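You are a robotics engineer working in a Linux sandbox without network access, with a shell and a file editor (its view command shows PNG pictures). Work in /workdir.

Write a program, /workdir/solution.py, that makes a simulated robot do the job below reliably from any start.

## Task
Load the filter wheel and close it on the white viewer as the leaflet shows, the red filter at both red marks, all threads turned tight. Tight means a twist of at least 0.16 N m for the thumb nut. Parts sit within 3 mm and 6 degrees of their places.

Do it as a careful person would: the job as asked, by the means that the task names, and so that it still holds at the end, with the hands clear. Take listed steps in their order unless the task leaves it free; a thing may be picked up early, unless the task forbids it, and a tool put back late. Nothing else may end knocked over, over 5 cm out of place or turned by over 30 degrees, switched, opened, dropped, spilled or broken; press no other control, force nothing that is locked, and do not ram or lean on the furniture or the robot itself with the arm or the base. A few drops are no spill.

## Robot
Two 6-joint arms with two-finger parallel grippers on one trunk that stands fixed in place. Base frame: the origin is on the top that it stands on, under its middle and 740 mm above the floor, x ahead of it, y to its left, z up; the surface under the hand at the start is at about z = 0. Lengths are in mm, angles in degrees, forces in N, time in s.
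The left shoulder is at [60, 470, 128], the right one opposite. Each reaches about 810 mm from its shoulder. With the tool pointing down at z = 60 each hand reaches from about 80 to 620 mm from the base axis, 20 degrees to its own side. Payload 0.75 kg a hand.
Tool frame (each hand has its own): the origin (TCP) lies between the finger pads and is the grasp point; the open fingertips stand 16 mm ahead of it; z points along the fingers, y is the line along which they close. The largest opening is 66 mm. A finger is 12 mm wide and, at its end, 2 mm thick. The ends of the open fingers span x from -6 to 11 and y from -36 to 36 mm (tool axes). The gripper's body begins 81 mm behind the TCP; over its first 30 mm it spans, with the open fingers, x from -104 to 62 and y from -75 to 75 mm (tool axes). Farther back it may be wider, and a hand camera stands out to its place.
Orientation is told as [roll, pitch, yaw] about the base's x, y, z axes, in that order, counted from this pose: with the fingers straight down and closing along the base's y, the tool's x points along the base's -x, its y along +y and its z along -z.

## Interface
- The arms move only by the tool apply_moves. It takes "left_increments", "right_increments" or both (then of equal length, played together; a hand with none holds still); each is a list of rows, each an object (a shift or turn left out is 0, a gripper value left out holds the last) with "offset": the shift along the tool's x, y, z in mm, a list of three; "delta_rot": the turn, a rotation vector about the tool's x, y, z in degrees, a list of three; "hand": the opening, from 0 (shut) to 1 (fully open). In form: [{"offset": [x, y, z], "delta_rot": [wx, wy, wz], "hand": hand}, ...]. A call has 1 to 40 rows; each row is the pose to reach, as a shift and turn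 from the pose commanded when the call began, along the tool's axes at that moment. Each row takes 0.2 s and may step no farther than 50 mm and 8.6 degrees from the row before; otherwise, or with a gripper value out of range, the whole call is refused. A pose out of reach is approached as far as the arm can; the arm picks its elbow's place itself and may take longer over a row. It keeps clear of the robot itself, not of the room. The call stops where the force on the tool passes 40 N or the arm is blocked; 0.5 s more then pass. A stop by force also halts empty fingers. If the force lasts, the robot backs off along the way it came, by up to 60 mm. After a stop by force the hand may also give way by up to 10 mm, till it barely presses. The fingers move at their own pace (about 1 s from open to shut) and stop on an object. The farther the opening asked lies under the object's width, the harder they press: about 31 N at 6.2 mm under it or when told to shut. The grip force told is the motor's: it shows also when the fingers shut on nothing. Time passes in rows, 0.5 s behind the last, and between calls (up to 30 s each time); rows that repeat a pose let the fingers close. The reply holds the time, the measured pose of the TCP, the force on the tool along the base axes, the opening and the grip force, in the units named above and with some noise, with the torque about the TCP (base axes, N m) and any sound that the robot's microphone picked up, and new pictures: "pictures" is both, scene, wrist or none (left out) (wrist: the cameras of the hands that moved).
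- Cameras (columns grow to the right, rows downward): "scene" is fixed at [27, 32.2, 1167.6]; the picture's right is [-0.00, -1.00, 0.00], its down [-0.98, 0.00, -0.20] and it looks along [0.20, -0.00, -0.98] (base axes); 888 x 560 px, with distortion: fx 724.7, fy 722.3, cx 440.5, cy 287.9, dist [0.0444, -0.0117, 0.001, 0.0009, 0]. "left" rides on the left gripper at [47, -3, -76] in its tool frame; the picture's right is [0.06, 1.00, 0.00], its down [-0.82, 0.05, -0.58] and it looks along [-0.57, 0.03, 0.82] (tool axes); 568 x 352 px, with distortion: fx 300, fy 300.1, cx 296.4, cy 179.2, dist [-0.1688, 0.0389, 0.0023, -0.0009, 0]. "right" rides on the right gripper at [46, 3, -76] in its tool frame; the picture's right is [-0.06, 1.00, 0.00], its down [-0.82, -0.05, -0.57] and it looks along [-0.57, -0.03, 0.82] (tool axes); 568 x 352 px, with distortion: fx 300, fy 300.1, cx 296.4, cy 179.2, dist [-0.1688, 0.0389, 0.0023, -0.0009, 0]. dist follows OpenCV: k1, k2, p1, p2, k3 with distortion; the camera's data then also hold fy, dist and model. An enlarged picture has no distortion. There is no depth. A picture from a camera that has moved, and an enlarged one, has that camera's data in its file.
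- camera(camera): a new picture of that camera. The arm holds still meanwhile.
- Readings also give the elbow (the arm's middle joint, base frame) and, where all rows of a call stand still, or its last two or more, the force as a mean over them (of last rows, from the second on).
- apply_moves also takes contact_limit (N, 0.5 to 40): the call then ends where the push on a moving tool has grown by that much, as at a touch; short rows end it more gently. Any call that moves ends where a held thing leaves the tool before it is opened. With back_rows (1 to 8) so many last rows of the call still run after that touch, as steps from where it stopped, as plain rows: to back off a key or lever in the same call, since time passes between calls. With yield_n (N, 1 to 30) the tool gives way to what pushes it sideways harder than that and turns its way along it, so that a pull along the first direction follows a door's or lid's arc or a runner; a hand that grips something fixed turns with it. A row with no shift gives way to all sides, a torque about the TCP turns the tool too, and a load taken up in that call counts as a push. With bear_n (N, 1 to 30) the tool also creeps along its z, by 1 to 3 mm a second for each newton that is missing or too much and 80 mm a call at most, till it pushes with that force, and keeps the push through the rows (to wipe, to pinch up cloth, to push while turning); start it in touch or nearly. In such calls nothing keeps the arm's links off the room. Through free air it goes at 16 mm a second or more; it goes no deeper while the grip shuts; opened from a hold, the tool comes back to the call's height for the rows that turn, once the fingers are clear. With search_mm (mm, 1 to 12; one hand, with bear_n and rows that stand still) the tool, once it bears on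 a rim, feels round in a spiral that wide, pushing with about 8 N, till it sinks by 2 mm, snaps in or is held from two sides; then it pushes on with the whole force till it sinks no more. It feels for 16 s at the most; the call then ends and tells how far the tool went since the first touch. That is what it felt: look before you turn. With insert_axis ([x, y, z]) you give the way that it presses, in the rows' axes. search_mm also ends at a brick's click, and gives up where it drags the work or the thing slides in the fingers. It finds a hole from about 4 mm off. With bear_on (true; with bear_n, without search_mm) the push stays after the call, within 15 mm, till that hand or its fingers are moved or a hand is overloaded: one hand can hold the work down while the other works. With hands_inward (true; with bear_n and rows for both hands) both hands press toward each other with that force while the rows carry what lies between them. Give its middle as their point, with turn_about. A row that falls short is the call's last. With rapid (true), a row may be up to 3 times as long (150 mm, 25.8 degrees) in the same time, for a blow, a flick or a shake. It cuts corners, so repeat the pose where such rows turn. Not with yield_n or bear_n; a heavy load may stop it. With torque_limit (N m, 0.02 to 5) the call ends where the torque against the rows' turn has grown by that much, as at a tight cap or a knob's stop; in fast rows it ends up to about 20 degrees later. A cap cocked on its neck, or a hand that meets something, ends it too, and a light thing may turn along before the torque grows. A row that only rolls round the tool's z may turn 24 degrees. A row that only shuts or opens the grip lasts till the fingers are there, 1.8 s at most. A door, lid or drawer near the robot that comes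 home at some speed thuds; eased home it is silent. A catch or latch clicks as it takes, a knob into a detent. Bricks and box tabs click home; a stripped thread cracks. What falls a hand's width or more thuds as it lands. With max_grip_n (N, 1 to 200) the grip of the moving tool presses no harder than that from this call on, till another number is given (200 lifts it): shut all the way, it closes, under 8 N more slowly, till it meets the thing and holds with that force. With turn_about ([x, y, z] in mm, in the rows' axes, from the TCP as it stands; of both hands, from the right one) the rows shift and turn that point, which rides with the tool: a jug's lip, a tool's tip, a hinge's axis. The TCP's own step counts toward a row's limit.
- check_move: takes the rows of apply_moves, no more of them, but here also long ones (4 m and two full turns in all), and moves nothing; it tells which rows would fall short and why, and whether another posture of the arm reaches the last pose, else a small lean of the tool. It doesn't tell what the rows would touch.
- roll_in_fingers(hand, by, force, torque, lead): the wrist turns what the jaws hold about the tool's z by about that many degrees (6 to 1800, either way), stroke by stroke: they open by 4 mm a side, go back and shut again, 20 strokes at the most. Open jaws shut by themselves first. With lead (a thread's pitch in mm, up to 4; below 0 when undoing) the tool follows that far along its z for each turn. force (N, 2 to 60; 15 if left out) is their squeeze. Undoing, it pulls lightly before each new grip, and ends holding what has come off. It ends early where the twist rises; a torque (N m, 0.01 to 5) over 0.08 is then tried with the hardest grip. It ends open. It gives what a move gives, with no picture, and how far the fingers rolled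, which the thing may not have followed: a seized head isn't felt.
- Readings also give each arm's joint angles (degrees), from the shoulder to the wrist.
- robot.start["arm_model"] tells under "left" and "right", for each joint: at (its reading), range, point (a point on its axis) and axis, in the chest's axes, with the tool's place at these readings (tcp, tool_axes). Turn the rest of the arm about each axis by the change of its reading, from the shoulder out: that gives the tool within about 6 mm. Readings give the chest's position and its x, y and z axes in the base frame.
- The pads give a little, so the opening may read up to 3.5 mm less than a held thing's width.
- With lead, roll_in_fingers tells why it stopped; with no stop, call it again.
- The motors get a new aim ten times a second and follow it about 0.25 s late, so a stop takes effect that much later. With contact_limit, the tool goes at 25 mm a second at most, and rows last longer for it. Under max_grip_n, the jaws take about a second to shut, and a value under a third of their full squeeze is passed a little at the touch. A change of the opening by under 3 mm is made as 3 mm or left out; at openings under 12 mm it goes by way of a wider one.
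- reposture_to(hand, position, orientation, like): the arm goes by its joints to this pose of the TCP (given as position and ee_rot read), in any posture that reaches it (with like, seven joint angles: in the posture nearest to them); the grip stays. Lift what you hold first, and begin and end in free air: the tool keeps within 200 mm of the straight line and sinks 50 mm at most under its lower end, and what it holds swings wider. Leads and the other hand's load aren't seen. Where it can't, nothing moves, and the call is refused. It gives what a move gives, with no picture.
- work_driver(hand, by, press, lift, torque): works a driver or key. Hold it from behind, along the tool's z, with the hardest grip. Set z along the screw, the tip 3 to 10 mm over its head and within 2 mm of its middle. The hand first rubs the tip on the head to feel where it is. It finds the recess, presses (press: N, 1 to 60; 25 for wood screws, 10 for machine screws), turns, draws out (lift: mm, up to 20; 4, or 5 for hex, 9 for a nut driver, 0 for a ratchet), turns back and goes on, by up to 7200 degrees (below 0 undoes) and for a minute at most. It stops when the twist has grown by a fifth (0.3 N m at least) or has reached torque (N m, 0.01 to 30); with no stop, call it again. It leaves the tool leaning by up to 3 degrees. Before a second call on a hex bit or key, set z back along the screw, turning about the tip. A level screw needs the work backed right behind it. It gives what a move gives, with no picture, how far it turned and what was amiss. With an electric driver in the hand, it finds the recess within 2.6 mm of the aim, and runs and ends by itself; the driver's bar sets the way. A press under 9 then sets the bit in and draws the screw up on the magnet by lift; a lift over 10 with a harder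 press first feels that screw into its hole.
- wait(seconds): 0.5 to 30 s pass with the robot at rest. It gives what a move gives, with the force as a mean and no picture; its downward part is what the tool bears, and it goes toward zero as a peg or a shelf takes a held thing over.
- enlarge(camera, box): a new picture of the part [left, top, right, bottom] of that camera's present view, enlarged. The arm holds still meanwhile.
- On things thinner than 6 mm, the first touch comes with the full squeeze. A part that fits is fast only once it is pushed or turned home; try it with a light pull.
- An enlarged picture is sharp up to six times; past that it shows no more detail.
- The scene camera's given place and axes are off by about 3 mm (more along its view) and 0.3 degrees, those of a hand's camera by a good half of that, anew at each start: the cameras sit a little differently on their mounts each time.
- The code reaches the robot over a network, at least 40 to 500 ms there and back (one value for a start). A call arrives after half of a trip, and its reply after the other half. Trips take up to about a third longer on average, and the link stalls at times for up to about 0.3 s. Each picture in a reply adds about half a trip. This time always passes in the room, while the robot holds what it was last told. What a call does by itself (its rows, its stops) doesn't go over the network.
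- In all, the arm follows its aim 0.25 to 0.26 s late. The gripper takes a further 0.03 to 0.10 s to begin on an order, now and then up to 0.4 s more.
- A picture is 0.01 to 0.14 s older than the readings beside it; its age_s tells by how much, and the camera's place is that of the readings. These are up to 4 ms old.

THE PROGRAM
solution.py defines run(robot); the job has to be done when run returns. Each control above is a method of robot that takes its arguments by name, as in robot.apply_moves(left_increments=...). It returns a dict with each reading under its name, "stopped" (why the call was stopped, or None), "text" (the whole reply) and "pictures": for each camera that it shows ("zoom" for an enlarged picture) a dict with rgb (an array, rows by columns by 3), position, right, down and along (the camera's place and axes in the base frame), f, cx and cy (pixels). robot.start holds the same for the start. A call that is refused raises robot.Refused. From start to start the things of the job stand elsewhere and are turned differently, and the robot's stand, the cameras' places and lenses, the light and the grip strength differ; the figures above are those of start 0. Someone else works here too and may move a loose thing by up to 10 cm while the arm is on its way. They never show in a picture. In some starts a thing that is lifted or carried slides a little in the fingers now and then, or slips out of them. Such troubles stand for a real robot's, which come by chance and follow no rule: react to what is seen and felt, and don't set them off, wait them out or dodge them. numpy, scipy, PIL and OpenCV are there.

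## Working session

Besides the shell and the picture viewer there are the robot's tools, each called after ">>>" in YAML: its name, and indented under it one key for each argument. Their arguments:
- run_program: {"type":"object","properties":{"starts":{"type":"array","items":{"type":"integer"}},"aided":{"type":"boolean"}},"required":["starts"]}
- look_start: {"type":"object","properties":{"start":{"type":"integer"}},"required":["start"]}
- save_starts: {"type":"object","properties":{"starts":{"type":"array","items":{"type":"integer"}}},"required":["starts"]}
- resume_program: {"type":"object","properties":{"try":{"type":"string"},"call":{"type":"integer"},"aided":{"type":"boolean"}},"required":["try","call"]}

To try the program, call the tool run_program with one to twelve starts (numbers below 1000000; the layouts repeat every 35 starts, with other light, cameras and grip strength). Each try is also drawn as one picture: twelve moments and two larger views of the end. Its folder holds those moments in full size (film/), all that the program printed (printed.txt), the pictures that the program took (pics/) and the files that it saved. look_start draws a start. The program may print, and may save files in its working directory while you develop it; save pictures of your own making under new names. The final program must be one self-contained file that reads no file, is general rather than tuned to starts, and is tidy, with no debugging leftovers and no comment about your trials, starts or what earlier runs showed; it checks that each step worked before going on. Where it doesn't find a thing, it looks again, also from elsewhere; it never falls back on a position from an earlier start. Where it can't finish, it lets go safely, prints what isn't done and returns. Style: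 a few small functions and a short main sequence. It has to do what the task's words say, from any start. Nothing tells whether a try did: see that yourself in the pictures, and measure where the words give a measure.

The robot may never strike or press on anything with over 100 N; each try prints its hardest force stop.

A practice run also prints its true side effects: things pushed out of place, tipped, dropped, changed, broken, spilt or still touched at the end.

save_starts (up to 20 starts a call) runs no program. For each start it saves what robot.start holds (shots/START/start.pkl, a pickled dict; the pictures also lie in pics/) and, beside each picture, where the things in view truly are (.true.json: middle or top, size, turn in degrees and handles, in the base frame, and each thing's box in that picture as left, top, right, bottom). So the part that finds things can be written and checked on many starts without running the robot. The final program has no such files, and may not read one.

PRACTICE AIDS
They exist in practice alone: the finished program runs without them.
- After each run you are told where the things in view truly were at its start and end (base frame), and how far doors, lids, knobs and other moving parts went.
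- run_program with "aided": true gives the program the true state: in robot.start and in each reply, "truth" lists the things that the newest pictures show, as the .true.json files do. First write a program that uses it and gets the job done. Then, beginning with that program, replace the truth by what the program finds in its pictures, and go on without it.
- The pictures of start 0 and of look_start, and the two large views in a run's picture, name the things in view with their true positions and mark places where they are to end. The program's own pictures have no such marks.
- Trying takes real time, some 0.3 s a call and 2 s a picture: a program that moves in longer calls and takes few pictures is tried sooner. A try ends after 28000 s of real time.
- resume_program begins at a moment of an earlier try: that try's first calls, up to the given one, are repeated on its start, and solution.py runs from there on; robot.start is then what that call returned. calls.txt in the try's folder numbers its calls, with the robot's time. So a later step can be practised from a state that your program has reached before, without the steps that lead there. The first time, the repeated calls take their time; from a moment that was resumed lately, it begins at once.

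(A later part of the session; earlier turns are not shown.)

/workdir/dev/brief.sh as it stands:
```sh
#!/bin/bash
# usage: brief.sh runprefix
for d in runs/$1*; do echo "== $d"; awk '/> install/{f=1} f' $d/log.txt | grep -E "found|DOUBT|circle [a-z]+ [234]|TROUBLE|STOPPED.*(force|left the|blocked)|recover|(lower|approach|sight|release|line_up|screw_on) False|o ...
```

View /workdir/tmp/a.png

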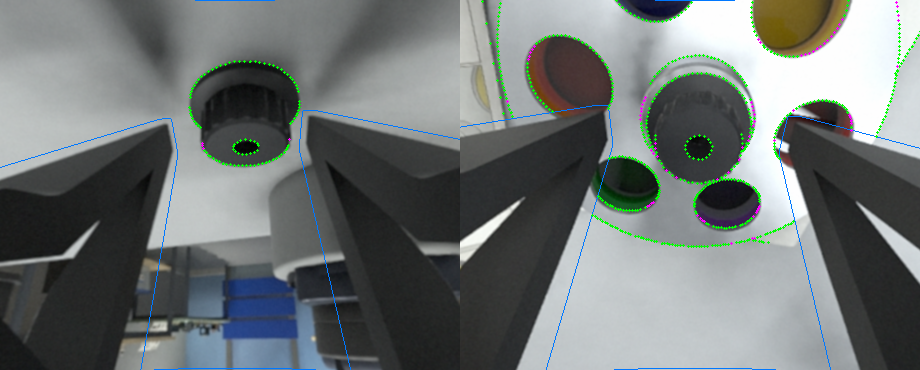

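>>> run_program:
  starts: [101,102,103,104,105,106,107,108,109,110,111,112]

```text
start 101: the program ran to its end; ended at 721 s after 394 calls; force stops 0; side effects: none; picture: runs/031_start101/film.png
truly, at the start (base frame, mm): filter viewer middle [284.0, 51.0, 44.0], turned 7.0 degrees; filter wheel middle [307.0, 247.0, 15.0], turned -91.0 degrees; red filter middle [193.0, -347.0, 8.0], turned 94.0 degrees; yellow filter middle [13.0, 207.0, 8.0], turned -158.0 degrees; blue filter middle [168.0, 325.0, 8.0], turned 99.0 degrees; orange filter middle [261.0, -405.0, 8.0], turned 174.0 degrees; green filter middle [117.0, -103.0, 8.0], turned -14.0 degrees; purple filter middle [127.0, -232.0, 8.0], turned -167.0 degrees; wheel cover middle [298.0, -174.0, 8.0], turned -6.0 degrees; thumb nut middle [422.0, 401.0, 9.0], turned 145.0 degrees; leaflet middle [539.0, -12.0, 133.0], turned -89.0 degrees
truly, at the end (base frame, mm): filter viewer middle [284.0, 51.0, 44.0], turned 7.0 degrees; filter wheel middle [285.0, 51.0, 57.0], turned 8.0 degrees; red filter middle [292.0, 0.0, 53.0], turned 111.0 degrees; yellow filter middle [333.0, 32.0, 53.0], turned -54.0 degrees; blue filter middle [326.0, 83.0, 53.0], turned 56.0 degrees; orange filter middle [277.0, 102.0, 53.0], turned -45.0 degrees; green filter middle [237.0, 71.0, 53.0], turned -49.0 degrees; purple filter middle [243.0, 19.0, 53.0], turned 134.0 degrees; wheel cover middle [284.0, 52.0, 68.0], turned 8.0 degrees; thumb nut middle [284.0, 51.0, 86.0], turned 106.0 degrees

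start 102: the program ran to its end; ended at 496 s after 351 calls; force stops 0; side effects: none; picture: runs/031_start102/film.png
truly, at the start (base frame, mm): filter viewer middle [326.0, -43.0, 44.0], turned 120.0 degrees; filter wheel middle [375.0, 194.0, 15.0], turned 162.0 degrees; red filter middle [241.0, -457.0, 8.0], turned 21.0 degrees; yellow filter middle [130.0, 213.0, 8.0], turned -36.0 degrees; blue filter middle [343.0, 444.0, 8.0], turned 5.0 degrees; orange filter middle [454.0, -490.0, 8.0], turned -38.0 degrees; green filter middle [161.0, -183.0, 8.0], turned 16.0 degrees; purple filter middle [148.0, -263.0, 8.0], turned -149.0 degrees; wheel cover middle [338.0, -323.0, 8.0], turned -92.0 degrees; thumb nut middle [97.0, 37.0, 9.0], turned 9.0 degrees; leaflet middle [601.0, -103.0, 133.0], turned -89.0 degrees
truly, at the end (base frame, mm): filter viewer middle [325.0, -46.0, 44.0], turned 120.0 degrees; filter wheel middle [325.0, -46.0, 57.0], turned 120.0 degrees; red filter middle [370.0, -20.0, 53.0], turned 33.0 degrees; yellow filter middle [325.0, 6.0, 53.0], turned 9.0 degrees; blue filter middle [280.0, -20.0, 53.0], turned -63.0 degrees; orange filter middle [280.0, -72.0, 53.0], turned 19.0 degrees; green filter middle [324.0, -98.0, 53.0], turned -45.0 degrees; purple filter middle [370.0, -73.0, 53.0], turned -116.0 degrees; wheel cover middle [325.0, -46.0, 68.0], turned -61.0 degrees; thumb nut middle [325.0, -46.0, 86.0], turned -97.0 degrees

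start 103: the program ran to its end; ended at 635 s after 458 calls; force stops 0; side effects: none; picture: runs/031_start103/film.png
truly, at the start (base frame, mm): filter viewer middle [373.0, -9.0, 44.0], turned 89.0 degrees; filter wheel middle [271.0, 224.0, 15.0], turned -86.0 degrees; red filter middle [273.0, -466.0, 8.0], turned -19.0 degrees; yellow filter middle [136.0, 342.0, 8.0], turned 43.0 degrees; blue filter middle [474.0, 273.0, 8.0], turned -166.0 degrees; orange filter middle [539.0, -436.0, 8.0], turned -38.0 degrees; green filter middle [155.0, -169.0, 8.0], turned -8.0 degrees; purple filter middle [234.0, -330.0, 8.0], turned -125.0 degrees; wheel cover middle [404.0, -212.0, 8.0], turned 176.0 degrees; thumb nut middle [466.0, 145.0, 9.0], turned -15.0 degrees; leaflet middle [614.0, -50.0, 133.0], turned -90.0 degrees
truly, at the end (base frame, mm): filter viewer middle [373.0, -9.0, 44.0], turned 89.0 degrees; filter wheel middle [373.0, -9.0, 57.0], turned 89.0 degrees; red filter middle [425.0, -10.0, 53.0], turned 26.0 degrees; yellow filter middle [400.0, 36.0, 53.0], turned -28.0 degrees; blue filter middle [348.0, 36.0, 53.0], turned 162.0 degrees; orange filter middle [321.0, -8.0, 53.0], turned -9.0 degrees; green filter middle [347.0, -53.0, 53.0], turned -76.0 degrees; purple filter middle [398.0, -54.0, 53.0], turned -86.0 degrees; wheel cover middle [374.0, -8.0, 68.0], turned -151.0 degrees; thumb nut middle [373.0, -9.0, 86.0], turned -165.0 degrees

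start 104: the program ran to its end; ended at 557 s after 341 calls; force stops 0; side effects: none; picture: runs/031_start104/film.png
truly, at the start (base frame, mm): filter viewer middle [351.0, -35.0, 44.0], turned 102.0 degrees; filter wheel middle [343.0, 186.0, 15.0], turned -165.0 degrees; red filter middle [260.0, -479.0, 8.0], turned 79.0 degrees; yellow filter middle [109.0, 292.0, 8.0], turned -29.0 degrees; blue filter middle [185.0, 271.0, 8.0], turned 175.0 degrees; orange filter middle [324.0, -486.0, 8.0], turned 13.0 degrees; green filter middle [140.0, -70.0, 8.0], turned 145.0 degrees; purple filter middle [256.0, -362.0, 8.0], turned -142.0 degrees; wheel cover middle [394.0, -305.0, 8.0], turned -103.0 degrees; thumb nut middle [211.0, 172.0, 9.0], turned -101.0 degrees; leaflet middle [585.0, 50.0, 133.0], turned -87.0 degrees
truly, at the end (base frame, mm): filter viewer middle [351.0, -35.0, 44.0], turned 102.0 degrees; filter wheel middle [351.0, -35.0, 57.0], turned 102.0 degrees; red filter middle [402.0, -24.0, 53.0], turned 136.0 degrees; yellow filter middle [367.0, 15.0, 53.0], turned -32.0 degrees; blue filter middle [317.0, 4.0, 53.0], turned 176.0 degrees; orange filter middle [300.0, -46.0, 53.0], turned 46.0 degrees; green filter middle [335.0, -84.0, 53.0], turned 55.0 degrees; purple filter middle [386.0, -74.0, 53.0], turned -79.0 degrees; wheel cover middle [351.0, -35.0, 68.0], turned -78.0 degrees; thumb nut middle [351.0, -35.0, 86.0], turned -139.0 degrees

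start 105: the program ran to its end; ended at 552 s after 376 calls; force stops 0; side effects: none; picture: runs/031_start105/film.png
truly, at the start (base frame, mm): filter viewer middle [326.0, 8.0, 44.0], turned -80.0 degrees; filter wheel middle [310.0, 292.0, 15.0], turned -167.0 degrees; red filter middle [190.0, -374.0, 8.0], turned 99.0 degrees; yellow filter middle [199.0, 488.0, 8.0], turned 144.0 degrees; blue filter middle [492.0, 466.0, 8.0], turned 153.0 degrees; orange filter middle [283.0, -437.0, 8.0], turned 3.0 degrees; green filter middle [241.0, -189.0, 8.0], turned -147.0 degrees; purple filter middle [69.0, -227.0, 8.0], turned 26.0 degrees; wheel cover middle [400.0, -238.0, 8.0], turned -68.0 degrees; thumb nut middle [472.0, 99.0, 9.0], turned 164.0 degrees; leaflet middle [614.0, 50.0, 133.0], turned -90.0 degrees
truly, at the end (base frame, mm): filter viewer middle [326.0, 8.0, 44.0], turned -80.0 degrees; filter wheel middle [326.0, 9.0, 57.0], turned -80.0 degrees; red filter middle [275.0, -1.0, 53.0], turned 71.0 degrees; yellow filter middle [309.0, -40.0, 53.0], turned 90.0 degrees; blue filter middle [360.0, -31.0, 53.0], turned 102.0 degrees; orange filter middle [377.0, 18.0, 53.0], turned 50.0 degrees; green filter middle [344.0, 58.0, 53.0], turned -139.0 degrees; purple filter middle [293.0, 48.0, 53.0], turned -37.0 degrees; wheel cover middle [327.0, 9.0, 68.0], turned -20.0 degrees; thumb nut middle [326.0, 8.0, 86.0], turned 136.0 degrees; large lens cell middle [390.0, -860.0, 10.0], turned -90.0 degrees; aperture ring middle [270.0, -880.0, 9.0], turned -90.0 degrees

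start 106: the program ran to its end; ended at 917 s after 675 calls; force stops 0; side effects: none; picture: runs/031_start106/film.png
truly, at the start (base frame, mm): filter viewer middle [377.0, -48.0, 44.0], turned 121.0 degrees; filter wheel middle [356.0, 241.0, 15.0], turned -110.0 degrees; red filter middle [227.0, -416.0, 8.0], turned -169.0 degrees; yellow filter middle [120.0, 249.0, 8.0], turned -6.0 degrees; blue filter middle [398.0, 461.0, 8.0], turned 18.0 degrees; orange filter middle [380.0, -481.0, 8.0], turned 12.0 degrees; green filter middle [58.0, -80.0, 8.0], turned -168.0 degrees; purple filter middle [172.0, -287.0, 8.0], turned 2.0 degrees; wheel cover middle [383.0, -323.0, 8.0], turned -85.0 degrees; thumb nut middle [224.0, -213.0, 9.0], turned 164.0 degrees; leaflet middle [614.0, -50.0, 133.0], turned -90.0 degrees
truly, at the end (base frame, mm): filter viewer middle [377.0, -48.0, 44.0], turned 121.0 degrees; filter wheel middle [377.0, -48.0, 57.0], turned 121.0 degrees; red filter middle [422.0, -20.0, 53.0], turned 30.0 degrees; yellow filter middle [376.0, 4.0, 53.0], turned 41.0 degrees; blue filter middle [332.0, -23.0, 53.0], turned -45.0 degrees; orange filter middle [333.0, -75.0, 53.0], turned 67.0 degrees; green filter middle [379.0, -99.0, 53.0], turned 78.0 degrees; purple filter middle [423.0, -72.0, 53.0], turned 62.0 degrees; wheel cover middle [377.0, -47.0, 68.0], turned -59.0 degrees; thumb nut middle [377.0, -48.0, 86.0], turned 169.0 degrees

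start 107: the program ran to its end; ended at 564 s after 401 calls; force stops 0; side effects: none; picture: runs/031_start107/film.png
truly, at the start (base frame, mm): filter viewer middle [332.0, 2.0, 44.0], turned -82.0 degrees; filter wheel middle [302.0, 215.0, 15.0], turned 164.0 degrees; red filter middle [428.0, -476.0, 8.0], turned -153.0 degrees; blue filter middle [258.0, 376.0, 8.0], turned 83.0 degrees; orange filter middle [590.0, -326.0, 8.0], turned 143.0 degrees; green filter middle [189.0, -126.0, 8.0], turned 79.0 degrees; purple filter middle [158.0, -220.0, 8.0], turned -132.0 degrees; wheel cover middle [398.0, -256.0, 8.0], turned 160.0 degrees; thumb nut middle [444.0, 239.0, 9.0], turned -173.0 degrees; leaflet middle [614.0, 0.0, 133.0], turned -90.0 degrees
truly, at the end (base frame, mm): filter viewer middle [331.0, 3.0, 44.0], turned -83.0 degrees; filter wheel middle [331.0, 3.0, 57.0], turned -82.0 degrees; red filter middle [280.0, -4.0, 53.0], turned -149.0 degrees; yellow filter middle [312.0, -45.0, 53.0], turned 34.0 degrees; blue filter middle [363.0, -38.0, 53.0], turned 45.0 degrees; orange filter middle [383.0, 11.0, 53.0], turned -175.0 degrees; green filter middle [351.0, 51.0, 53.0], turned 44.0 degrees; purple filter middle [300.0, 44.0, 53.0], turned -122.0 degrees; wheel cover middle [332.0, 3.0, 68.0], turned -142.0 degrees; thumb nut middle [331.0, 3.0, 86.0], turned -175.0 degrees

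start 108: the program ran to its end; ended at 563 s after 405 calls; force stops 0; side effects: none; picture: runs/031_start108/film.png
truly, at the start (base frame, mm): filter viewer middle [287.0, 33.0, 44.0], turned -171.0 degrees; filter wheel middle [360.0, 278.0, 15.0], turned 74.0 degrees; red filter middle [168.0, -357.0, 8.0], turned 127.0 degrees; yellow filter middle [249.0, 418.0, 8.0], turned -95.0 degrees; blue filter middle [365.0, 427.0, 8.0], turned 155.0 degrees; orange filter middle [364.0, -366.0, 8.0], turned -129.0 degrees; green filter middle [152.0, -119.0, 8.0], turned -77.0 degrees; purple filter middle [66.0, -216.0, 8.0], turned 27.0 degrees; wheel cover middle [363.0, -188.0, 8.0], turned 72.0 degrees; thumb nut middle [428.0, 79.0, 9.0], turned 77.0 degrees; leaflet middle [604.0, 42.0, 133.0], turned -88.0 degrees
truly, at the end (base frame, mm): filter viewer middle [287.0, 33.0, 44.0], turned -171.0 degrees; filter wheel middle [287.0, 33.0, 57.0], turned -170.0 degrees; red filter middle [278.0, 84.0, 53.0], turned 21.0 degrees; yellow filter middle [238.0, 51.0, 53.0], turned -139.0 degrees; blue filter middle [247.0, 1.0, 53.0], turned 67.0 degrees; orange filter middle [296.0, -18.0, 53.0], turned -69.0 degrees; green filter middle [336.0, 15.0, 53.0], turned -113.0 degrees; purple filter middle [327.0, 67.0, 53.0], turned -52.0 degrees; wheel cover middle [287.0, 34.0, 68.0], turned 129.0 degrees; thumb nut middle [287.0, 33.0, 86.0], turned 76.0 degrees; large lens cell middle [390.0, -860.0, 10.0], turned -90.0 degrees; aperture ring middle [270.0, -880.0, 9.0], turned -90.0 degrees

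start 109: the program ran to its end; ended at 587 s after 385 calls; force stops 0; side effects: none; picture: runs/031_start109/film.png
truly, at the start (base frame, mm): filter viewer middle [285.0, 24.0, 44.0], turned -87.0 degrees; filter wheel middle [329.0, 223.0, 15.0], turned 94.0 degrees; red filter middle [42.0, -285.0, 8.0], turned 142.0 degrees; yellow filter middle [16.0, 139.0, 8.0], turned -111.0 degrees; blue filter middle [98.0, 297.0, 8.0], turned -5.0 degrees; orange filter middle [394.0, -424.0, 8.0], turned -45.0 degrees; green filter middle [234.0, -187.0, 8.0], turned 24.0 degrees; purple filter middle [237.0, -289.0, 8.0], turned -96.0 degrees; wheel cover middle [359.0, -216.0, 8.0], turned 91.0 degrees; thumb nut middle [430.0, 49.0, 9.0], turned -93.0 degrees; leaflet middle [564.0, 0.0, 133.0], turned -90.0 degrees
truly, at the end (base frame, mm): filter viewer middle [285.0, 25.0, 44.0], turned -88.0 degrees; filter wheel middle [285.0, 25.0, 57.0], turned -87.0 degrees; red filter middle [233.0, 22.0, 53.0], turned 25.0 degrees; yellow filter middle [261.0, -21.0, 53.0], turned -161.0 degrees; blue filter middle [314.0, -19.0, 53.0], turned 123.0 degrees; orange filter middle [337.0, 27.0, 53.0], turned -9.0 degrees; green filter middle [309.0, 72.0, 53.0], turned 24.0 degrees; purple filter middle [257.0, 69.0, 53.0], turned -32.0 degrees; wheel cover middle [285.0, 25.0, 68.0], turned 93.0 degrees; thumb nut middle [285.0, 25.0, 86.0], turned -120.0 degrees

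start 110: the program ran to its end; ended at 746 s after 507 calls; force stops 0; side effects: none; picture: runs/031_start110/film.png
truly, at the start (base frame, mm): filter viewer middle [276.0, -7.0, 44.0], turned -7.0 degrees; filter wheel middle [241.0, 248.0, 15.0], turned 124.0 degrees; red filter middle [108.0, -338.0, 8.0], turned -107.0 degrees; yellow filter middle [209.0, 429.0, 8.0], turned 156.0 degrees; blue filter middle [475.0, 307.0, 8.0], turned -99.0 degrees; orange filter middle [343.0, -448.0, 8.0], turned -42.0 degrees; green filter middle [120.0, -173.0, 8.0], turned 112.0 degrees; purple filter middle [23.0, -112.0, 8.0], turned -59.0 degrees; wheel cover middle [313.0, -249.0, 8.0], turned -153.0 degrees; thumb nut middle [405.0, 244.0, 9.0], turned -2.0 degrees; leaflet middle [564.0, 0.0, 133.0], turned -90.0 degrees
truly, at the end (base frame, mm): filter viewer middle [276.0, -7.0, 44.0], turned -7.0 degrees; filter wheel middle [276.0, -6.0, 57.0], turned -8.0 degrees; red filter middle [269.0, -58.0, 53.0], turned 103.0 degrees; yellow filter middle [317.0, -38.0, 53.0], turned -4.0 degrees; blue filter middle [324.0, 13.0, 53.0], turned -39.0 degrees; orange filter middle [283.0, 45.0, 53.0], turned -9.0 degrees; green filter middle [235.0, 25.0, 53.0], turned 67.0 degrees; purple filter middle [228.0, -26.0, 53.0], turned 92.0 degrees; wheel cover middle [276.0, -6.0, 68.0], turned -129.0 degrees; thumb nut middle [276.0, -7.0, 86.0], turned -33.0 degrees; light switch rocker middle [685.0, 650.0, 403.0], turned to 7.0 degrees (shut -7.0, open 7.0)
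truly, parts that move: light switch rocker turns from -7 (shut) to 7 (open) degrees: 7 at the start, 7 to 7 on the way, 7 at the end

start 111: the program ran to its end; ended at 545 s after 393 calls; force stops 0; side effects: none; picture: runs/031_start111/film.png
truly, at the start (base frame, mm): filter viewer middle [345.0, -47.0, 44.0], turned -78.0 degrees; filter wheel middle [297.0, 240.0, 15.0], turned -169.0 degrees; red filter middle [172.0, -337.0, 8.0], turned 153.0 degrees; yellow filter middle [398.0, 463.0, 8.0], turned 127.0 degrees; blue filter middle [484.0, 368.0, 8.0], turned 15.0 degrees; orange filter middle [264.0, -352.0, 8.0], turned 99.0 degrees; green filter middle [140.0, -125.0, 8.0], turned -111.0 degrees; purple filter middle [191.0, -231.0, 8.0], turned -103.0 degrees; wheel cover middle [435.0, -279.0, 8.0], turned 18.0 degrees; thumb nut middle [235.0, 106.0, 9.0], turned 84.0 degrees; leaflet middle [589.0, 90.0, 133.0], turned -92.0 degrees
truly, at the end (base frame, mm): filter viewer middle [345.0, -47.0, 44.0], turned -78.0 degrees; filter wheel middle [345.0, -47.0, 57.0], turned -78.0 degrees; red filter middle [294.0, -58.0, 53.0], turned 106.0 degrees; yellow filter middle [328.0, -96.0, 53.0], turned 5.0 degrees; blue filter middle [379.0, -86.0, 53.0], turned -46.0 degrees; orange filter middle [396.0, -36.0, 53.0], turned 121.0 degrees; green filter middle [361.0, 2.0, 53.0], turned 164.0 degrees; purple filter middle [311.0, -8.0, 53.0], turned -76.0 degrees; wheel cover middle [345.0, -47.0, 68.0], turned 42.0 degrees; thumb nut middle [345.0, -47.0, 86.0], turned 47.0 degrees

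start 112: the program ran to its end; ended at 679 s after 386 calls; force stops 0; side effects: none; picture: runs/031_start112/film.png
truly, at the start (base frame, mm): filter viewer middle [367.0, 44.0, 44.0], turned -89.0 degrees; filter wheel middle [335.0, 231.0, 15.0], turned -90.0 degrees; red filter middle [189.0, -381.0, 8.0], turned 44.0 degrees; yellow filter middle [225.0, 392.0, 8.0], turned -159.0 degrees; blue filter middle [334.0, 408.0, 8.0], turned 124.0 degrees; orange filter middle [266.0, -388.0, 8.0], turned 46.0 degrees; green filter middle [186.0, 8.0, 8.0], turned -7.0 degrees; purple filter middle [173.0, -272.0, 8.0], turned -138.0 degrees; wheel cover middle [362.0, -202.0, 8.0], turned -115.0 degrees; thumb nut middle [468.0, 188.0, 9.0], turned -60.0 degrees; leaflet middle [610.0, 59.0, 133.0], turned -90.0 degrees
truly, at the end (base frame, mm): filter viewer middle [367.0, 44.0, 44.0], turned -89.0 degrees; filter wheel middle [366.0, 44.0, 57.0], turned -90.0 degrees; red filter middle [314.0, 43.0, 53.0], turned -161.0 degrees; yellow filter middle [340.0, -1.0, 53.0], turned -115.0 degrees; blue filter middle [393.0, -1.0, 53.0], turned 84.0 degrees; orange filter middle [418.0, 44.0, 53.0], turned 171.0 degrees; green filter middle [392.0, 89.0, 53.0], turned 28.0 degrees; purple filter middle [340.0, 88.0, 53.0], turned 137.0 degrees; wheel cover middle [366.0, 44.0, 68.0], turned -90.0 degrees; thumb nut middle [367.0, 44.0, 86.0], turned -101.0 degrees; aperture ring middle [270.0, -880.0, 9.0], turned -90.0 degrees; large lens cell middle [390.0, -860.0, 10.0], turned -90.0 degrees
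```

```bash
cd /workdir; cp solution.py wip/sol_031.py; sed -i 's/| head -\${3:-14}/| uniq -f2 | head -${3:-14}/' dev/brief.sh; dev/brief.sh 031 70 14; cat runs/031_*/printed.txt | head
```

```text
== runs/031_start101
62 c24 STOPPED stopped in row 6 (left hand): the held thing left the t|62 c24 TROUBLE a move was stopped: stopped in row 6 (left hand): the h|62 c24 > recover wheel|71 c27 v15 found wheel [307.5 256.1 -0. ] 179|175 c102 > waystation yellow|406 c242 STOPPED stopped in row 3 (left hand): the held thing left the|406 c242 TROUBLE a move was stopped: stopped in row 3 (left hand): the|406 c242 > recover green|414 c245 v92 found green [237.8 66.3 46. ] 164
-0.3 3.2 5.9 6.1 7.3 6.6 8.6 0.2 0.3 0.3 0.2
== runs/031_start102
60 c39 circle wheel 2|90 c63 STOPPED stopped in row 4 (left hand): the held thing left the t|90 c63 TROUBLE a move was stopped: stopped in row 4 (left hand): the h|90 c63 > recover blue|101 c68 v26 found blue [284.4 -16.4 44.6] 150|298 c247 > waystation nut
0.1 -0.2 -0.7 -0.8 -1.6 -2.2 -4.1 -0.0 -0.6 -0.6 -0.4
== runs/031_start103
74 c41 circle wheel 2|147 c114 circle yellow 2|326 c272 > waystation nut|563 c408 < screw_on False
-0.5 -1.2 -1.8 -1.7 -2.4 -3.1 -1.4 0.1 0.4 0.4 0.1
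== runs/031_start104
70 c35 v16 found blue [248.4 253.9 0. ] -7|73 c36 < approach False|329 c232 > waystation nut|394 c273 circle nut 2|397 c275 circle nut 3|400 c277 circle nut 4
0.1 0.0 0.4 -5.2 -6.3 -6.1 -5.3 0.4 0.5 0.5 0.5
== runs/031_start105
109 c85 circle blue 2|116 c91 > waystation yellow|138 c94 TEXT left hand out of reach, approached as far as the arm can:|138 c95 v39 found yellow [190.3 438.5 -0. ] 11|140 c96 < approach False|142 c98 DOUBT left|142 c98 v40 found yellow [184.9 402. -0. ] 14|142 c98 < sight False|311 c238 circle orange 2|374 c283 circle cover 2
0.2 -0.8 -2.2 -1.6 0.6 0.0 -2.4 -0.2 0.6 0.6 0.4
== runs/031_start106
132 c67 circle wheel 2|135 c69 circle wheel 3|138 c71 circle wheel 4|141 c73 < lower False|162 c98 circle wheel 2|165 c100 circle wheel 3|168 c102 circle wheel 4|171 c104 < lower False|203 c143 circle wheel 2|206 c145 circle wheel 3|209 c147 circle wheel 4|212 c149 < lower False|213 c150 > recover wheel|214 c151 > waystation wheel
-0.4 -0.8 -2.1 -3.0 -5.6 -6.3 -7.0 0.1 1.9 0.7 0.7
== runs/031_start107
99 c63 circle wheel 2|102 c65 circle wheel 3|381 c313 circle nut 2|437 c339 TROUBLE the fingers do not get round the nut|437 c339 > recover nut
-0.2 -0.7 -3.4 -3.1 -0.7 -1.1 0.4 0.4 0.5 0.5 0.4
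== runs/031_start108
85 c58 circle wheel 2|346 c284 circle cover 2|349 c286 circle cover 3|408 c340 < lower False
0.3 -0.6 -1.7 -0.8 -2.3 -3.7 -2.9 -0.2 1.6 0.4 0.4
== runs/031_start109
73 c45 circle wheel 2|116 c84 > waystation yellow|372 c284 > waystation nut
-0.1 0.7 -0.6 -0.9 -1.3 -1.1 -2.2 0.4 0.3 0.3 0.3
== runs/031_start110
104 c66 v35 found blue [527. 281.1 0. ] 1|107 c67 < approach False|112 c69 DOUBT left|112 c69 v36 found blue [553.3 260.3 0. ] 10|112 c69 < sight False|129 c81 STOPPED stopped in row 15 (left hand): the held thing left the|129 c81 TROUBLE a move was stopped: stopped in row 15 (left hand): the|129 c81 > recover blue|137 c86 v43 found blue [304.4 114.1 -0. ] -1|200 c130 STOPPED stopped in row 36 (left hand): the held thing left th|200 c130 TROUBLE a move was stopped: stopped in row 36 (left hand): th|200 c130 > recover yellow|209 c133 v59 found yellow [337.5 159.9 -0. ] 174|240 c161 > waystation red
-0.1 2.0 1.6 1.1 2.0 3.7 4.0 -0.2 -1.1 -1.1 -1.7
== runs/031_start111
352 c292 > waystation nut
-0.4 -0.4 -2.0 -1.4 -2.3 -2.8 -5.8 -0.2 -0.2 -0.2 -0.2
== runs/031_start112

-0.2 0.4 0.6 -0.2 -0.7 -1.3 -0.7 -0.7 -0.8 -0.8 -0.8
```

```bash
cd /workdir && cat build.sh && wc -l src/*.py solution.py && ls runs | tail -15
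```

```text
#!/bin/bash
cd /workdir
if [ "$1" = final ]; then cat src/[a-y]_*.py > solution.py; else cat src/[a-z]_*.py > solution.py; fi
python3 -m py_compile solution.py && wc -l solution.py
    64 src/a_geom.py
   109 src/b_shapes.py
    89 src/c_belief.py
   124 src/d_arm.py
   167 src/e_view.py
   132 src/f_world.py
   138 src/g_plan.py
   143 src/h_job.py
   408 src/i_steps.py
    91 src/z_debug.py
  1465 solution.py
  2930 total
030_start67
030_start95
030_start99
031_start101
031_start102
031_start103
031_start104
031_start105
031_start106
031_start107
031_start108
031_start109
031_start110
031_start111
031_start112
```

```bash
cd /workdir && cat src/i_steps.py
```

```text
# ---------------------------------------------------------- handling the parts

def confirm(robot, arm, thing):
    """Check that a thing is where it is believed to be; if it is not, seek it in the same picture."""
    world, root, face = robot.world, thing.root(), robot.world.face(thing)
    root.loosen((1, 1, 0, 0, 0, .5))
    view, seen = robot.look(arm, face)
    if not seen[face]:
        missing = thing if seen[world.face(root)] else root
        missing.lose()
        if missing.losses > (3 if any(seen.values()) else 1):
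            world.doubt(arm)
        world.search(view)
    return bool(seen[face])


def sight(robot, arm, thing, tool):
    """Look at a thing from a tool pose. False if it turns out to be elsewhere."""
    robot.make_way(arm)
    robot.travel(arm, tool)
    return confirm(robot, arm, thing)


def approach(robot, arm, thing, grip):
    """Bring the open fingers round a thing. False if that doesn't work out."""
    how = HANDLING[thing.name]
    arm.opening = how.width + (12 if thing.parent else 16)
    tool, above = thing.frame() @ grip, thing.shape.top - how.height + 14
    robot.travel(arm, hovering(tool), raised(tool, above))
    if confirm(robot, arm, thing) and robot.settle(arm, raised(thing.frame() @ grip, above), (2, 2, 5, 2, 2, 2)):
        robot.move({arm: [arm.nudge(raised(thing.frame() @ grip, 1), np.eye(4))]})
        if confirm(robot, arm, thing) and robot.settle(arm, thing.frame() @ grip, (1.5, 2, 1.5, 2, 2, 2)):
            return True
    robot.rise(arm)
    return False


def reach_for(robot, thing, best_way):
    """Bring a hand round a thing in the way that best_way(arms) tells. Tells that arm, or None if it failed."""
    way = best_way(robot.world.arms)
    if sight(robot, way.arm, thing, overlook(thing.frame() @ way.grip)):
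        way = best_way([way.arm])
        if way.cost < 4 * TOO_COSTLY and approach(robot, way.arm, thing, way.grip):
            return way.arm
    return None


def clasp(robot, arm, thing, force=200):
    robot.grip(arm, 0, force)
    if abs(arm.width - HANDLING[thing.name].width + 1.5) > 4:
        raise Trouble(f"the fingers closed to {arm.width:.0f} mm, which is not the {thing.name}'s width")


def let_go(robot, arm, thing):
    """Stop pressing, and open the fingers."""
    how = HANDLING[thing.name]
    robot.move({arm: [arm.q]})
    robot.grip(arm, how.width + how.leeway)


def check_hold(robot, arm, thing, parent=None):
    """Look how a thing sits in the fingers. True if its parent, too, is where it is believed to be."""
    thing.loosen((.3, .3, .2, .7, .7, .5))
    if parent and parent.shape is WHEEL:
        parent.loosen((0, 0, 0, 0, 0, 1))
    seen = robot.look(arm, thing)[1]
    if arm.width < HANDLING[thing.name].width - 6 or not seen[thing]:
        raise Trouble(f"the {thing.name} slipped in the fingers")
    return not parent or seen[robot.world.face(parent)] is not False


def pick_up(robot, arm, thing):
    clasp(robot, arm, thing)
    held = inv(arm.frame()) @ thing.frame()
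    held[1, 3] -= (held @ [0, 0, HANDLING[thing.name].height, 1])[1]
    thing.put(arm, held, (1.5, 1.5, .8, 2, 2, 2))
    robot.rise(arm, 20)
    check_hold(robot, arm, thing)
    robot.rise(arm, max(CARRY - thing.frame()[2, 3], 10))


def fetch(robot, thing, parent, place):
    """Pick a thing up so that it can go to its place, setting it down on the way if one grip won't do."""
    world, how = robot.world, HANDLING[thing.name]

    def best_way(arms):
        return plan(world, thing, thing.frame(), frame_of(parent) @ place, how.most_tilt if parent else STEEPEST, arms)

    for _ in range(6):
        robot.find(thing, parent)
        way = best_way(world.arms)
        if parent and way.cost > TOO_COSTLY:
            spot = waystation(world, thing, parent.frame() @ place)
            fetch(robot, thing, None, spot)
            put_aside(robot, thing, spot)
            continue
        if parent and thing.shape is WHEEL:
            # The wheel will hide the viewer from the hand, so the hand looks at the viewer first.
            if not all(sight(robot, way.arm, parent, over(parent.frame() @ place @ way.grip))
                       for over in (overlook, lambda tool: raised(tool, how.entry + how.lead + 15))):
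                continue
        arm = reach_for(robot, thing, best_way)
        if arm:
            return pick_up(robot, arm, thing)
    raise Trouble(f"the {thing.name} could not be picked up")


def frame_of(parent):
    return parent.frame() if parent else np.eye(4)


def misfit(thing, seat):
    """How far a thing is beside its seat, and how high the highest point of its underside is over it."""
    T = inv(seat) @ thing.frame()
    return radial(T[:3, 3]), T[2, 3] + thing.shape.radius * radial(T[2])


def carry(robot, thing, parent, place):
    """Carry a held thing to just over its place. Tells that place, turned to suit the arm."""
    world, arm, how = robot.world, thing.parent, HANDLING[thing.name]
    for _ in range(4):
        robot.find(parent)
        cost, turn = best_turn(world, thing, frame_of(parent) @ place)
        if cost > 4 * TOO_COSTLY:
            break
        tool = frame_of(parent) @ place @ turn @ inv(thing.local())
        if parent and thing.shape is not WHEEL and not sight(robot, arm, parent, overlook(tool)):
            continue
        tool = frame_of(parent) @ place @ turn @ inv(thing.local())
        clear = how.entry + how.lead if parent else 0
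        robot.travel(arm, raised(tool, max(headroom(tool), clear + 20)), raised(tool, clear + 8))
        return place @ turn
    raise Trouble(f"the {thing.name} cannot be brought to its place")


def line_up(robot, thing, parent, place):
    """Poise a held thing so that the shoulder alone takes it into its guide. Tells the joint readings there.

    One joint that moves by itself keeps its course, however friction makes it stick and slip.
    """
    arm, how, shoulder = thing.parent, HANDLING[thing.name], np.arange(6) == SHOULDER
    for attempt in range(16):
        if (attempt % 4 == 0 or attempt == 1) and not check_hold(robot, arm, thing, parent):
            return None
        entry = parent.frame() @ place @ pose(z=how.entry)
        q = arm.nearest(entry, thing.local(), np.arange(6) != ELBOW)
        poised = np.where(shoulder, q, arm.q)
        best, miss, now = twist(inv(entry) @ arm.frame(q=np.array([q, poised, arm.q])) @ thing.local())
        if not 3 < now[2] - how.lead < 16 or radial(best[3:]) > 1.5:
            robot.move({arm: [arm.aim(entry @ pose(z=how.lead + 8) @ inv(thing.local()))]})
        elif radial(miss) > .45 + .04 * attempt or abs(miss[5]) > 1.5:
            robot.move({arm: [np.where(shoulder, arm.q, q)]})
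        else:
            break
    return poised


def circling(arm, thing, seat, radius):
    """Joint readings that lead a held thing once round the seat's axis and onto it, without shoulder or elbow."""
    free, now = ~np.isin(np.arange(6), (SHOULDER, ELBOW)), inv(seat) @ thing.frame()
    offsets = [*circle(radius, 0, 0, spacing=radius * .75)[:, :2], (0, 0)] if radius else [(0, 0)]
    return [arm.nearest(seat @ pose(*(offset - now[:2, 3])) @ now, thing.local(), free) for offset in offsets]


def lower(robot, thing, parent, place, poised):
    """Lower a held thing into its seat, with little force; where it catches, circle it. True if it is seen to be in."""
    arm, how, radii = thing.parent, HANDLING[thing.name], [4, 3, 2, 0]
    down = np.eye(6)[SHOULDER]
    down /= arm.frame(q=poised)[2, 3] - arm.frame(q=poised + down)[2, 3]
    path = [poised + 9 * down]
    for _ in range(8):
        robot.move({arm: path}, pressing=True)
        robot.world.belief.fade(arm.drift, 1, DRIFT)
        check_hold(robot, arm, thing, parent)
        seat = parent.frame() @ place
        beside, over = misfit(thing, seat)
        if over < how.home or beside > 3.5 or not radii:
            break
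        if over < how.entry - 3:
            path = [arm.aim(seat @ pose(z=max(over - 18, -8)) @ inv(thing.local()))]
        else:
            path = [q + 7 * down for q in circling(arm, thing, seat, radii.pop())]
    return over < how.home and beside < how.play


def set_in(robot, thing, parent, place):
    """Carry a held thing to a place on its parent and lower it there. Tells that place as it was turned."""
    for _ in range(4):
        place = carry(robot, thing, parent, place)
        poised = line_up(robot, thing, parent, place)
        if poised is not None and lower(robot, thing, parent, place, poised):
            return place
        robot.rise(thing.parent)
    raise Trouble(f"the {thing.name} does not go into its place")


def release(robot, thing, parent, place):
    """Let a thing go at its place, draw back and look at it. True if it is seen."""
    arm = thing.parent
    let_go(robot, arm, thing)
    thing.put(parent, place, (1, 1, 1, 50 / thing.shape.radius, 50 / thing.shape.radius, 2))
    robot.rise(arm, then=[overlook(arm.frame())])
    if parent and parent.shape is WHEEL:
        parent.loosen((0, 0, 0, 0, 0, 3))
    return confirm(robot, arm, thing)


def seated(thing, parent, place):
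    """True if a thing was last seen to sit in its place on its parent; it is then taken to stay there."""
    if thing.parent is not parent:
        return False
    beside, over = misfit(thing, parent.frame() @ place)
    if beside > 2 or over > 3:
        return False
    thing.put(parent, place @ pose(rz=heading(inv(place) @ thing.local())), (.3, .3, .3, .3, .3, .5))
    return True


def put_aside(robot, thing, place):
    """Put a held thing down on the table."""
    arm = thing.parent
    place = carry(robot, thing, None, place)
    for _ in range(4):
        robot.move({arm: [arm.aim(place @ pose(z=-3) @ inv(thing.local()))]}, pressing=True)
        if thing.frame()[2, 3] < 2:
            break
    if release(robot, thing, None, pose(*thing.frame()[:2, 3], rz=heading(thing.frame()))):
        thing.put(None, pose(*thing.frame()[:2, 3], rz=heading(thing.frame())), (2, 2, .3, .1, .1, 2))


def recover(robot, thing, seat):
    """Free the hands after trouble: set the thing down if it is still held, or else give up its place as unknown."""
    how = HANDLING[thing.name]
    try:
        if thing.held() and thing.parent.width > how.width - 6:
            robot.rise(thing.parent)
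            put_aside(robot, thing, waystation(robot.world, thing, seat))
    except Trouble:
        pass
    for arm in robot.world.arms:
        if arm.opening == 0:
            robot.grip(arm, min(max(arm.width, how.width) + how.leeway, 66))
            if thing.held():
                thing.lose()
        if arm.frame()[2, 3] < CARRY:
            robot.rise(arm)


def turn_to_mark(robot, disc, viewer, period, tolerance):
    """Turn the wheel, or the cover on it, until it is square with the viewer's red mark."""
    def best_way(arms):
        return plan(robot.world, disc, disc.frame(), disc.frame(), 0, arms)

    def error():
        return wrap(heading(inv(viewer.frame()) @ disc.frame()), period)

    for attempt in range(6):
        robot.find(disc)
        if abs(error()) < tolerance + .2 * attempt:
            return
        try:
            arm = reach_for(robot, disc, best_way)
            if not arm:
                continue
            clasp(robot, arm, disc)
            for _ in range(3):
                disc.loosen((0, 0, 0, 0, 0, 2))
                robot.look(arm, disc)
                if abs(error()) < .4:
                    break
                before = arm.q[5]
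                robot.roll(arm, error())
                disc.place = disc.place @ pose(rz=before - arm.q[5])
            let_go(robot, arm, disc)
            robot.rise(arm, then=[overlook(arm.frame())])
            disc.loosen((0, 0, 0, 0, 0, 2))
            confirm(robot, arm, disc)
        except Trouble:
            recover(robot, disc, disc.frame())
    raise Trouble(f"the {disc.name} could not be turned to the red mark")


# ------------------------------------------------------------------- the nut

STROKE = 150         # the wrist rolls between this angle and its opposite
LEAD = 1.25
NUT_START, NUT_HOME = 85.3, 77.5
TIGHT = .16 + .05 + .055     # N m: the twist asked, the wrist's own friction and a margin


def regrip(robot, arm, nut):
    """Take a new hold on the nut with the wrist turned back."""
    let_go(robot, arm, nut)
    robot.roll(arm, -STROKE - arm.q[5])
    nut.loosen((0, 0, .5, 0, 0, 0))
    if not robot.look(arm)[1][nut]:
        raise Trouble("the nut is not on the post")
    upright = nut.parent.frame() @ pose(z=nut.local()[2, 3])
    grip = grip_pose(HANDLING["nut"], heading(inv(upright) @ arm.frame() @ DOWN), 0)
    if not robot.settle(arm, upright @ grip, (1, 1.5, 2, 1.5, 1.5, 5)):
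        raise Trouble("the fingers do not get round the nut")
    clasp(robot, arm, nut, 16)


def run_down(robot, arm, nut):
    """Turn the nut stroke by stroke, with a light grip, until it bears on the cover."""
    for _ in range(14):
        before = arm.q[5]
        stopped = robot.roll(arm, STROKE - before, 12, torque_limit=.1, max_grip_n=16)["stopped"]
        if arm.width < HANDLING["nut"].width - 6:
            raise Trouble("the nut slipped out of the fingers")
        nut.place = nut.place @ pose(z=(before - arm.q[5]) * LEAD / 360)
        if stopped and nut.local()[2, 3] < NUT_HOME + 1.5 or nut.local()[2, 3] < NUT_HOME - 2:
            return
        regrip(robot, arm, nut)
    raise Trouble("the nut does not run down the thread")


def tighten(robot, arm, nut):
    """Turn the nut on in small steps, with the full grip, until it resists with a safe margin over the twist asked."""
    twists = [0, 0, 0]
    for attempt in range(5):
        if attempt or arm.q[5] > STROKE - 40:
            regrip(robot, arm, nut)
        width = arm.width
        for _ in range(14):
            twists.append(robot.roll(arm, 2.5, max_grip_n=200)[arm.side + "_torque"][2])
            if np.mean(sorted(twists)[-3:]) > TIGHT:
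                return
            if arm.width < width - 1.2:
                break
    if max(twists) < TIGHT / 2:
        # It spins freely beside the thread, so it counts as a loose part again.
        nut.put(None, nut.frame(), ASKEW)
    raise Trouble("the nut does not get tight")


def screw_on(robot, nut, viewer, place):
    """Set the nut on the post, unless it is there, and turn it tight. True if it is then seen to be down."""
    if nut.parent is viewer:
        arm = reach_for(robot, nut, lambda arms: plan(robot.world, nut, nut.frame(), nut.frame(), 0, arms))
        if not arm:
            return False
        clasp(robot, arm, nut, 16)
    else:
        fetch(robot, nut, viewer, place)
        arm = nut.parent
        set_in(robot, nut, viewer, place)
        nut.put(viewer, place, (.3, .3, .5, .5, .5, .01))
    run_down(robot, arm, nut)
    tighten(robot, arm, nut)
    let_go(robot, arm, nut)
    robot.rise(arm, then=[overlook(arm.frame())])
    nut.loosen((0, 0, 1, 0, 0, 0))
    return robot.look(arm)[1][nut] and nut.local()[2, 3] < NUT_HOME + 1.5


# ------------------------------------------------------------------- the job

POCKETS = dict(blue=120, yellow=60, red=0, purple=300, green=240, orange=180)


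def install(robot, thing, parent, place):
    """Bring a thing to its place, and start over if something goes wrong."""
    thing.seats = [(parent, place)]
    for _ in range(6):
        robot.find(thing, parent)
        try:
            if thing.shape is NUT:
                if screw_on(robot, thing, parent, place):
                    return
            elif seated(thing, parent, place):
                return
            else:
                fetch(robot, thing, parent, place)
                release(robot, thing, parent, set_in(robot, thing, parent, place))
        except Trouble:
            recover(robot, thing, parent.frame() @ place)
    raise Trouble(f"the {thing.name} could not be put in its place")


def steps(robot):
    """The leaflet's steps: what each brings about, and the call that does it."""
    things = robot.world.things
    viewer, wheel = things["viewer"], things["wheel"]
    yield "the wheel on the viewer", install, wheel, viewer, pose(z=42)
    for colour, angle in POCKETS.items():
        yield f"the {colour} filter in its pocket", install, things[colour], wheel, pose(z=3, rz=angle) @ pose(52)
    yield "the red filter at the viewer's red mark", turn_to_mark, wheel, viewer, 360, 1
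    yield "the cover on the wheel", install, things["cover"], wheel, pose(z=18)
    yield "the covered wheel at the red mark", turn_to_mark, things["cover"], viewer, 60, 1.3
    yield "the thumb nut tight", install, things["nut"], viewer, pose(z=NUT_START)


def run(robot):
    robot = Robot(robot)
    to_do = list(steps(robot))
    try:
        robot.survey(*robot.world.things.values())
        while to_do:
            _, step, *parts = to_do[0]
            step(robot, *parts)
            to_do.pop(0)
    except Trouble as trouble:
        print(f"Stopped, as {trouble}. Not done:", ", ".join(result for result, *_ in to_do))
    robot.make_way()
```

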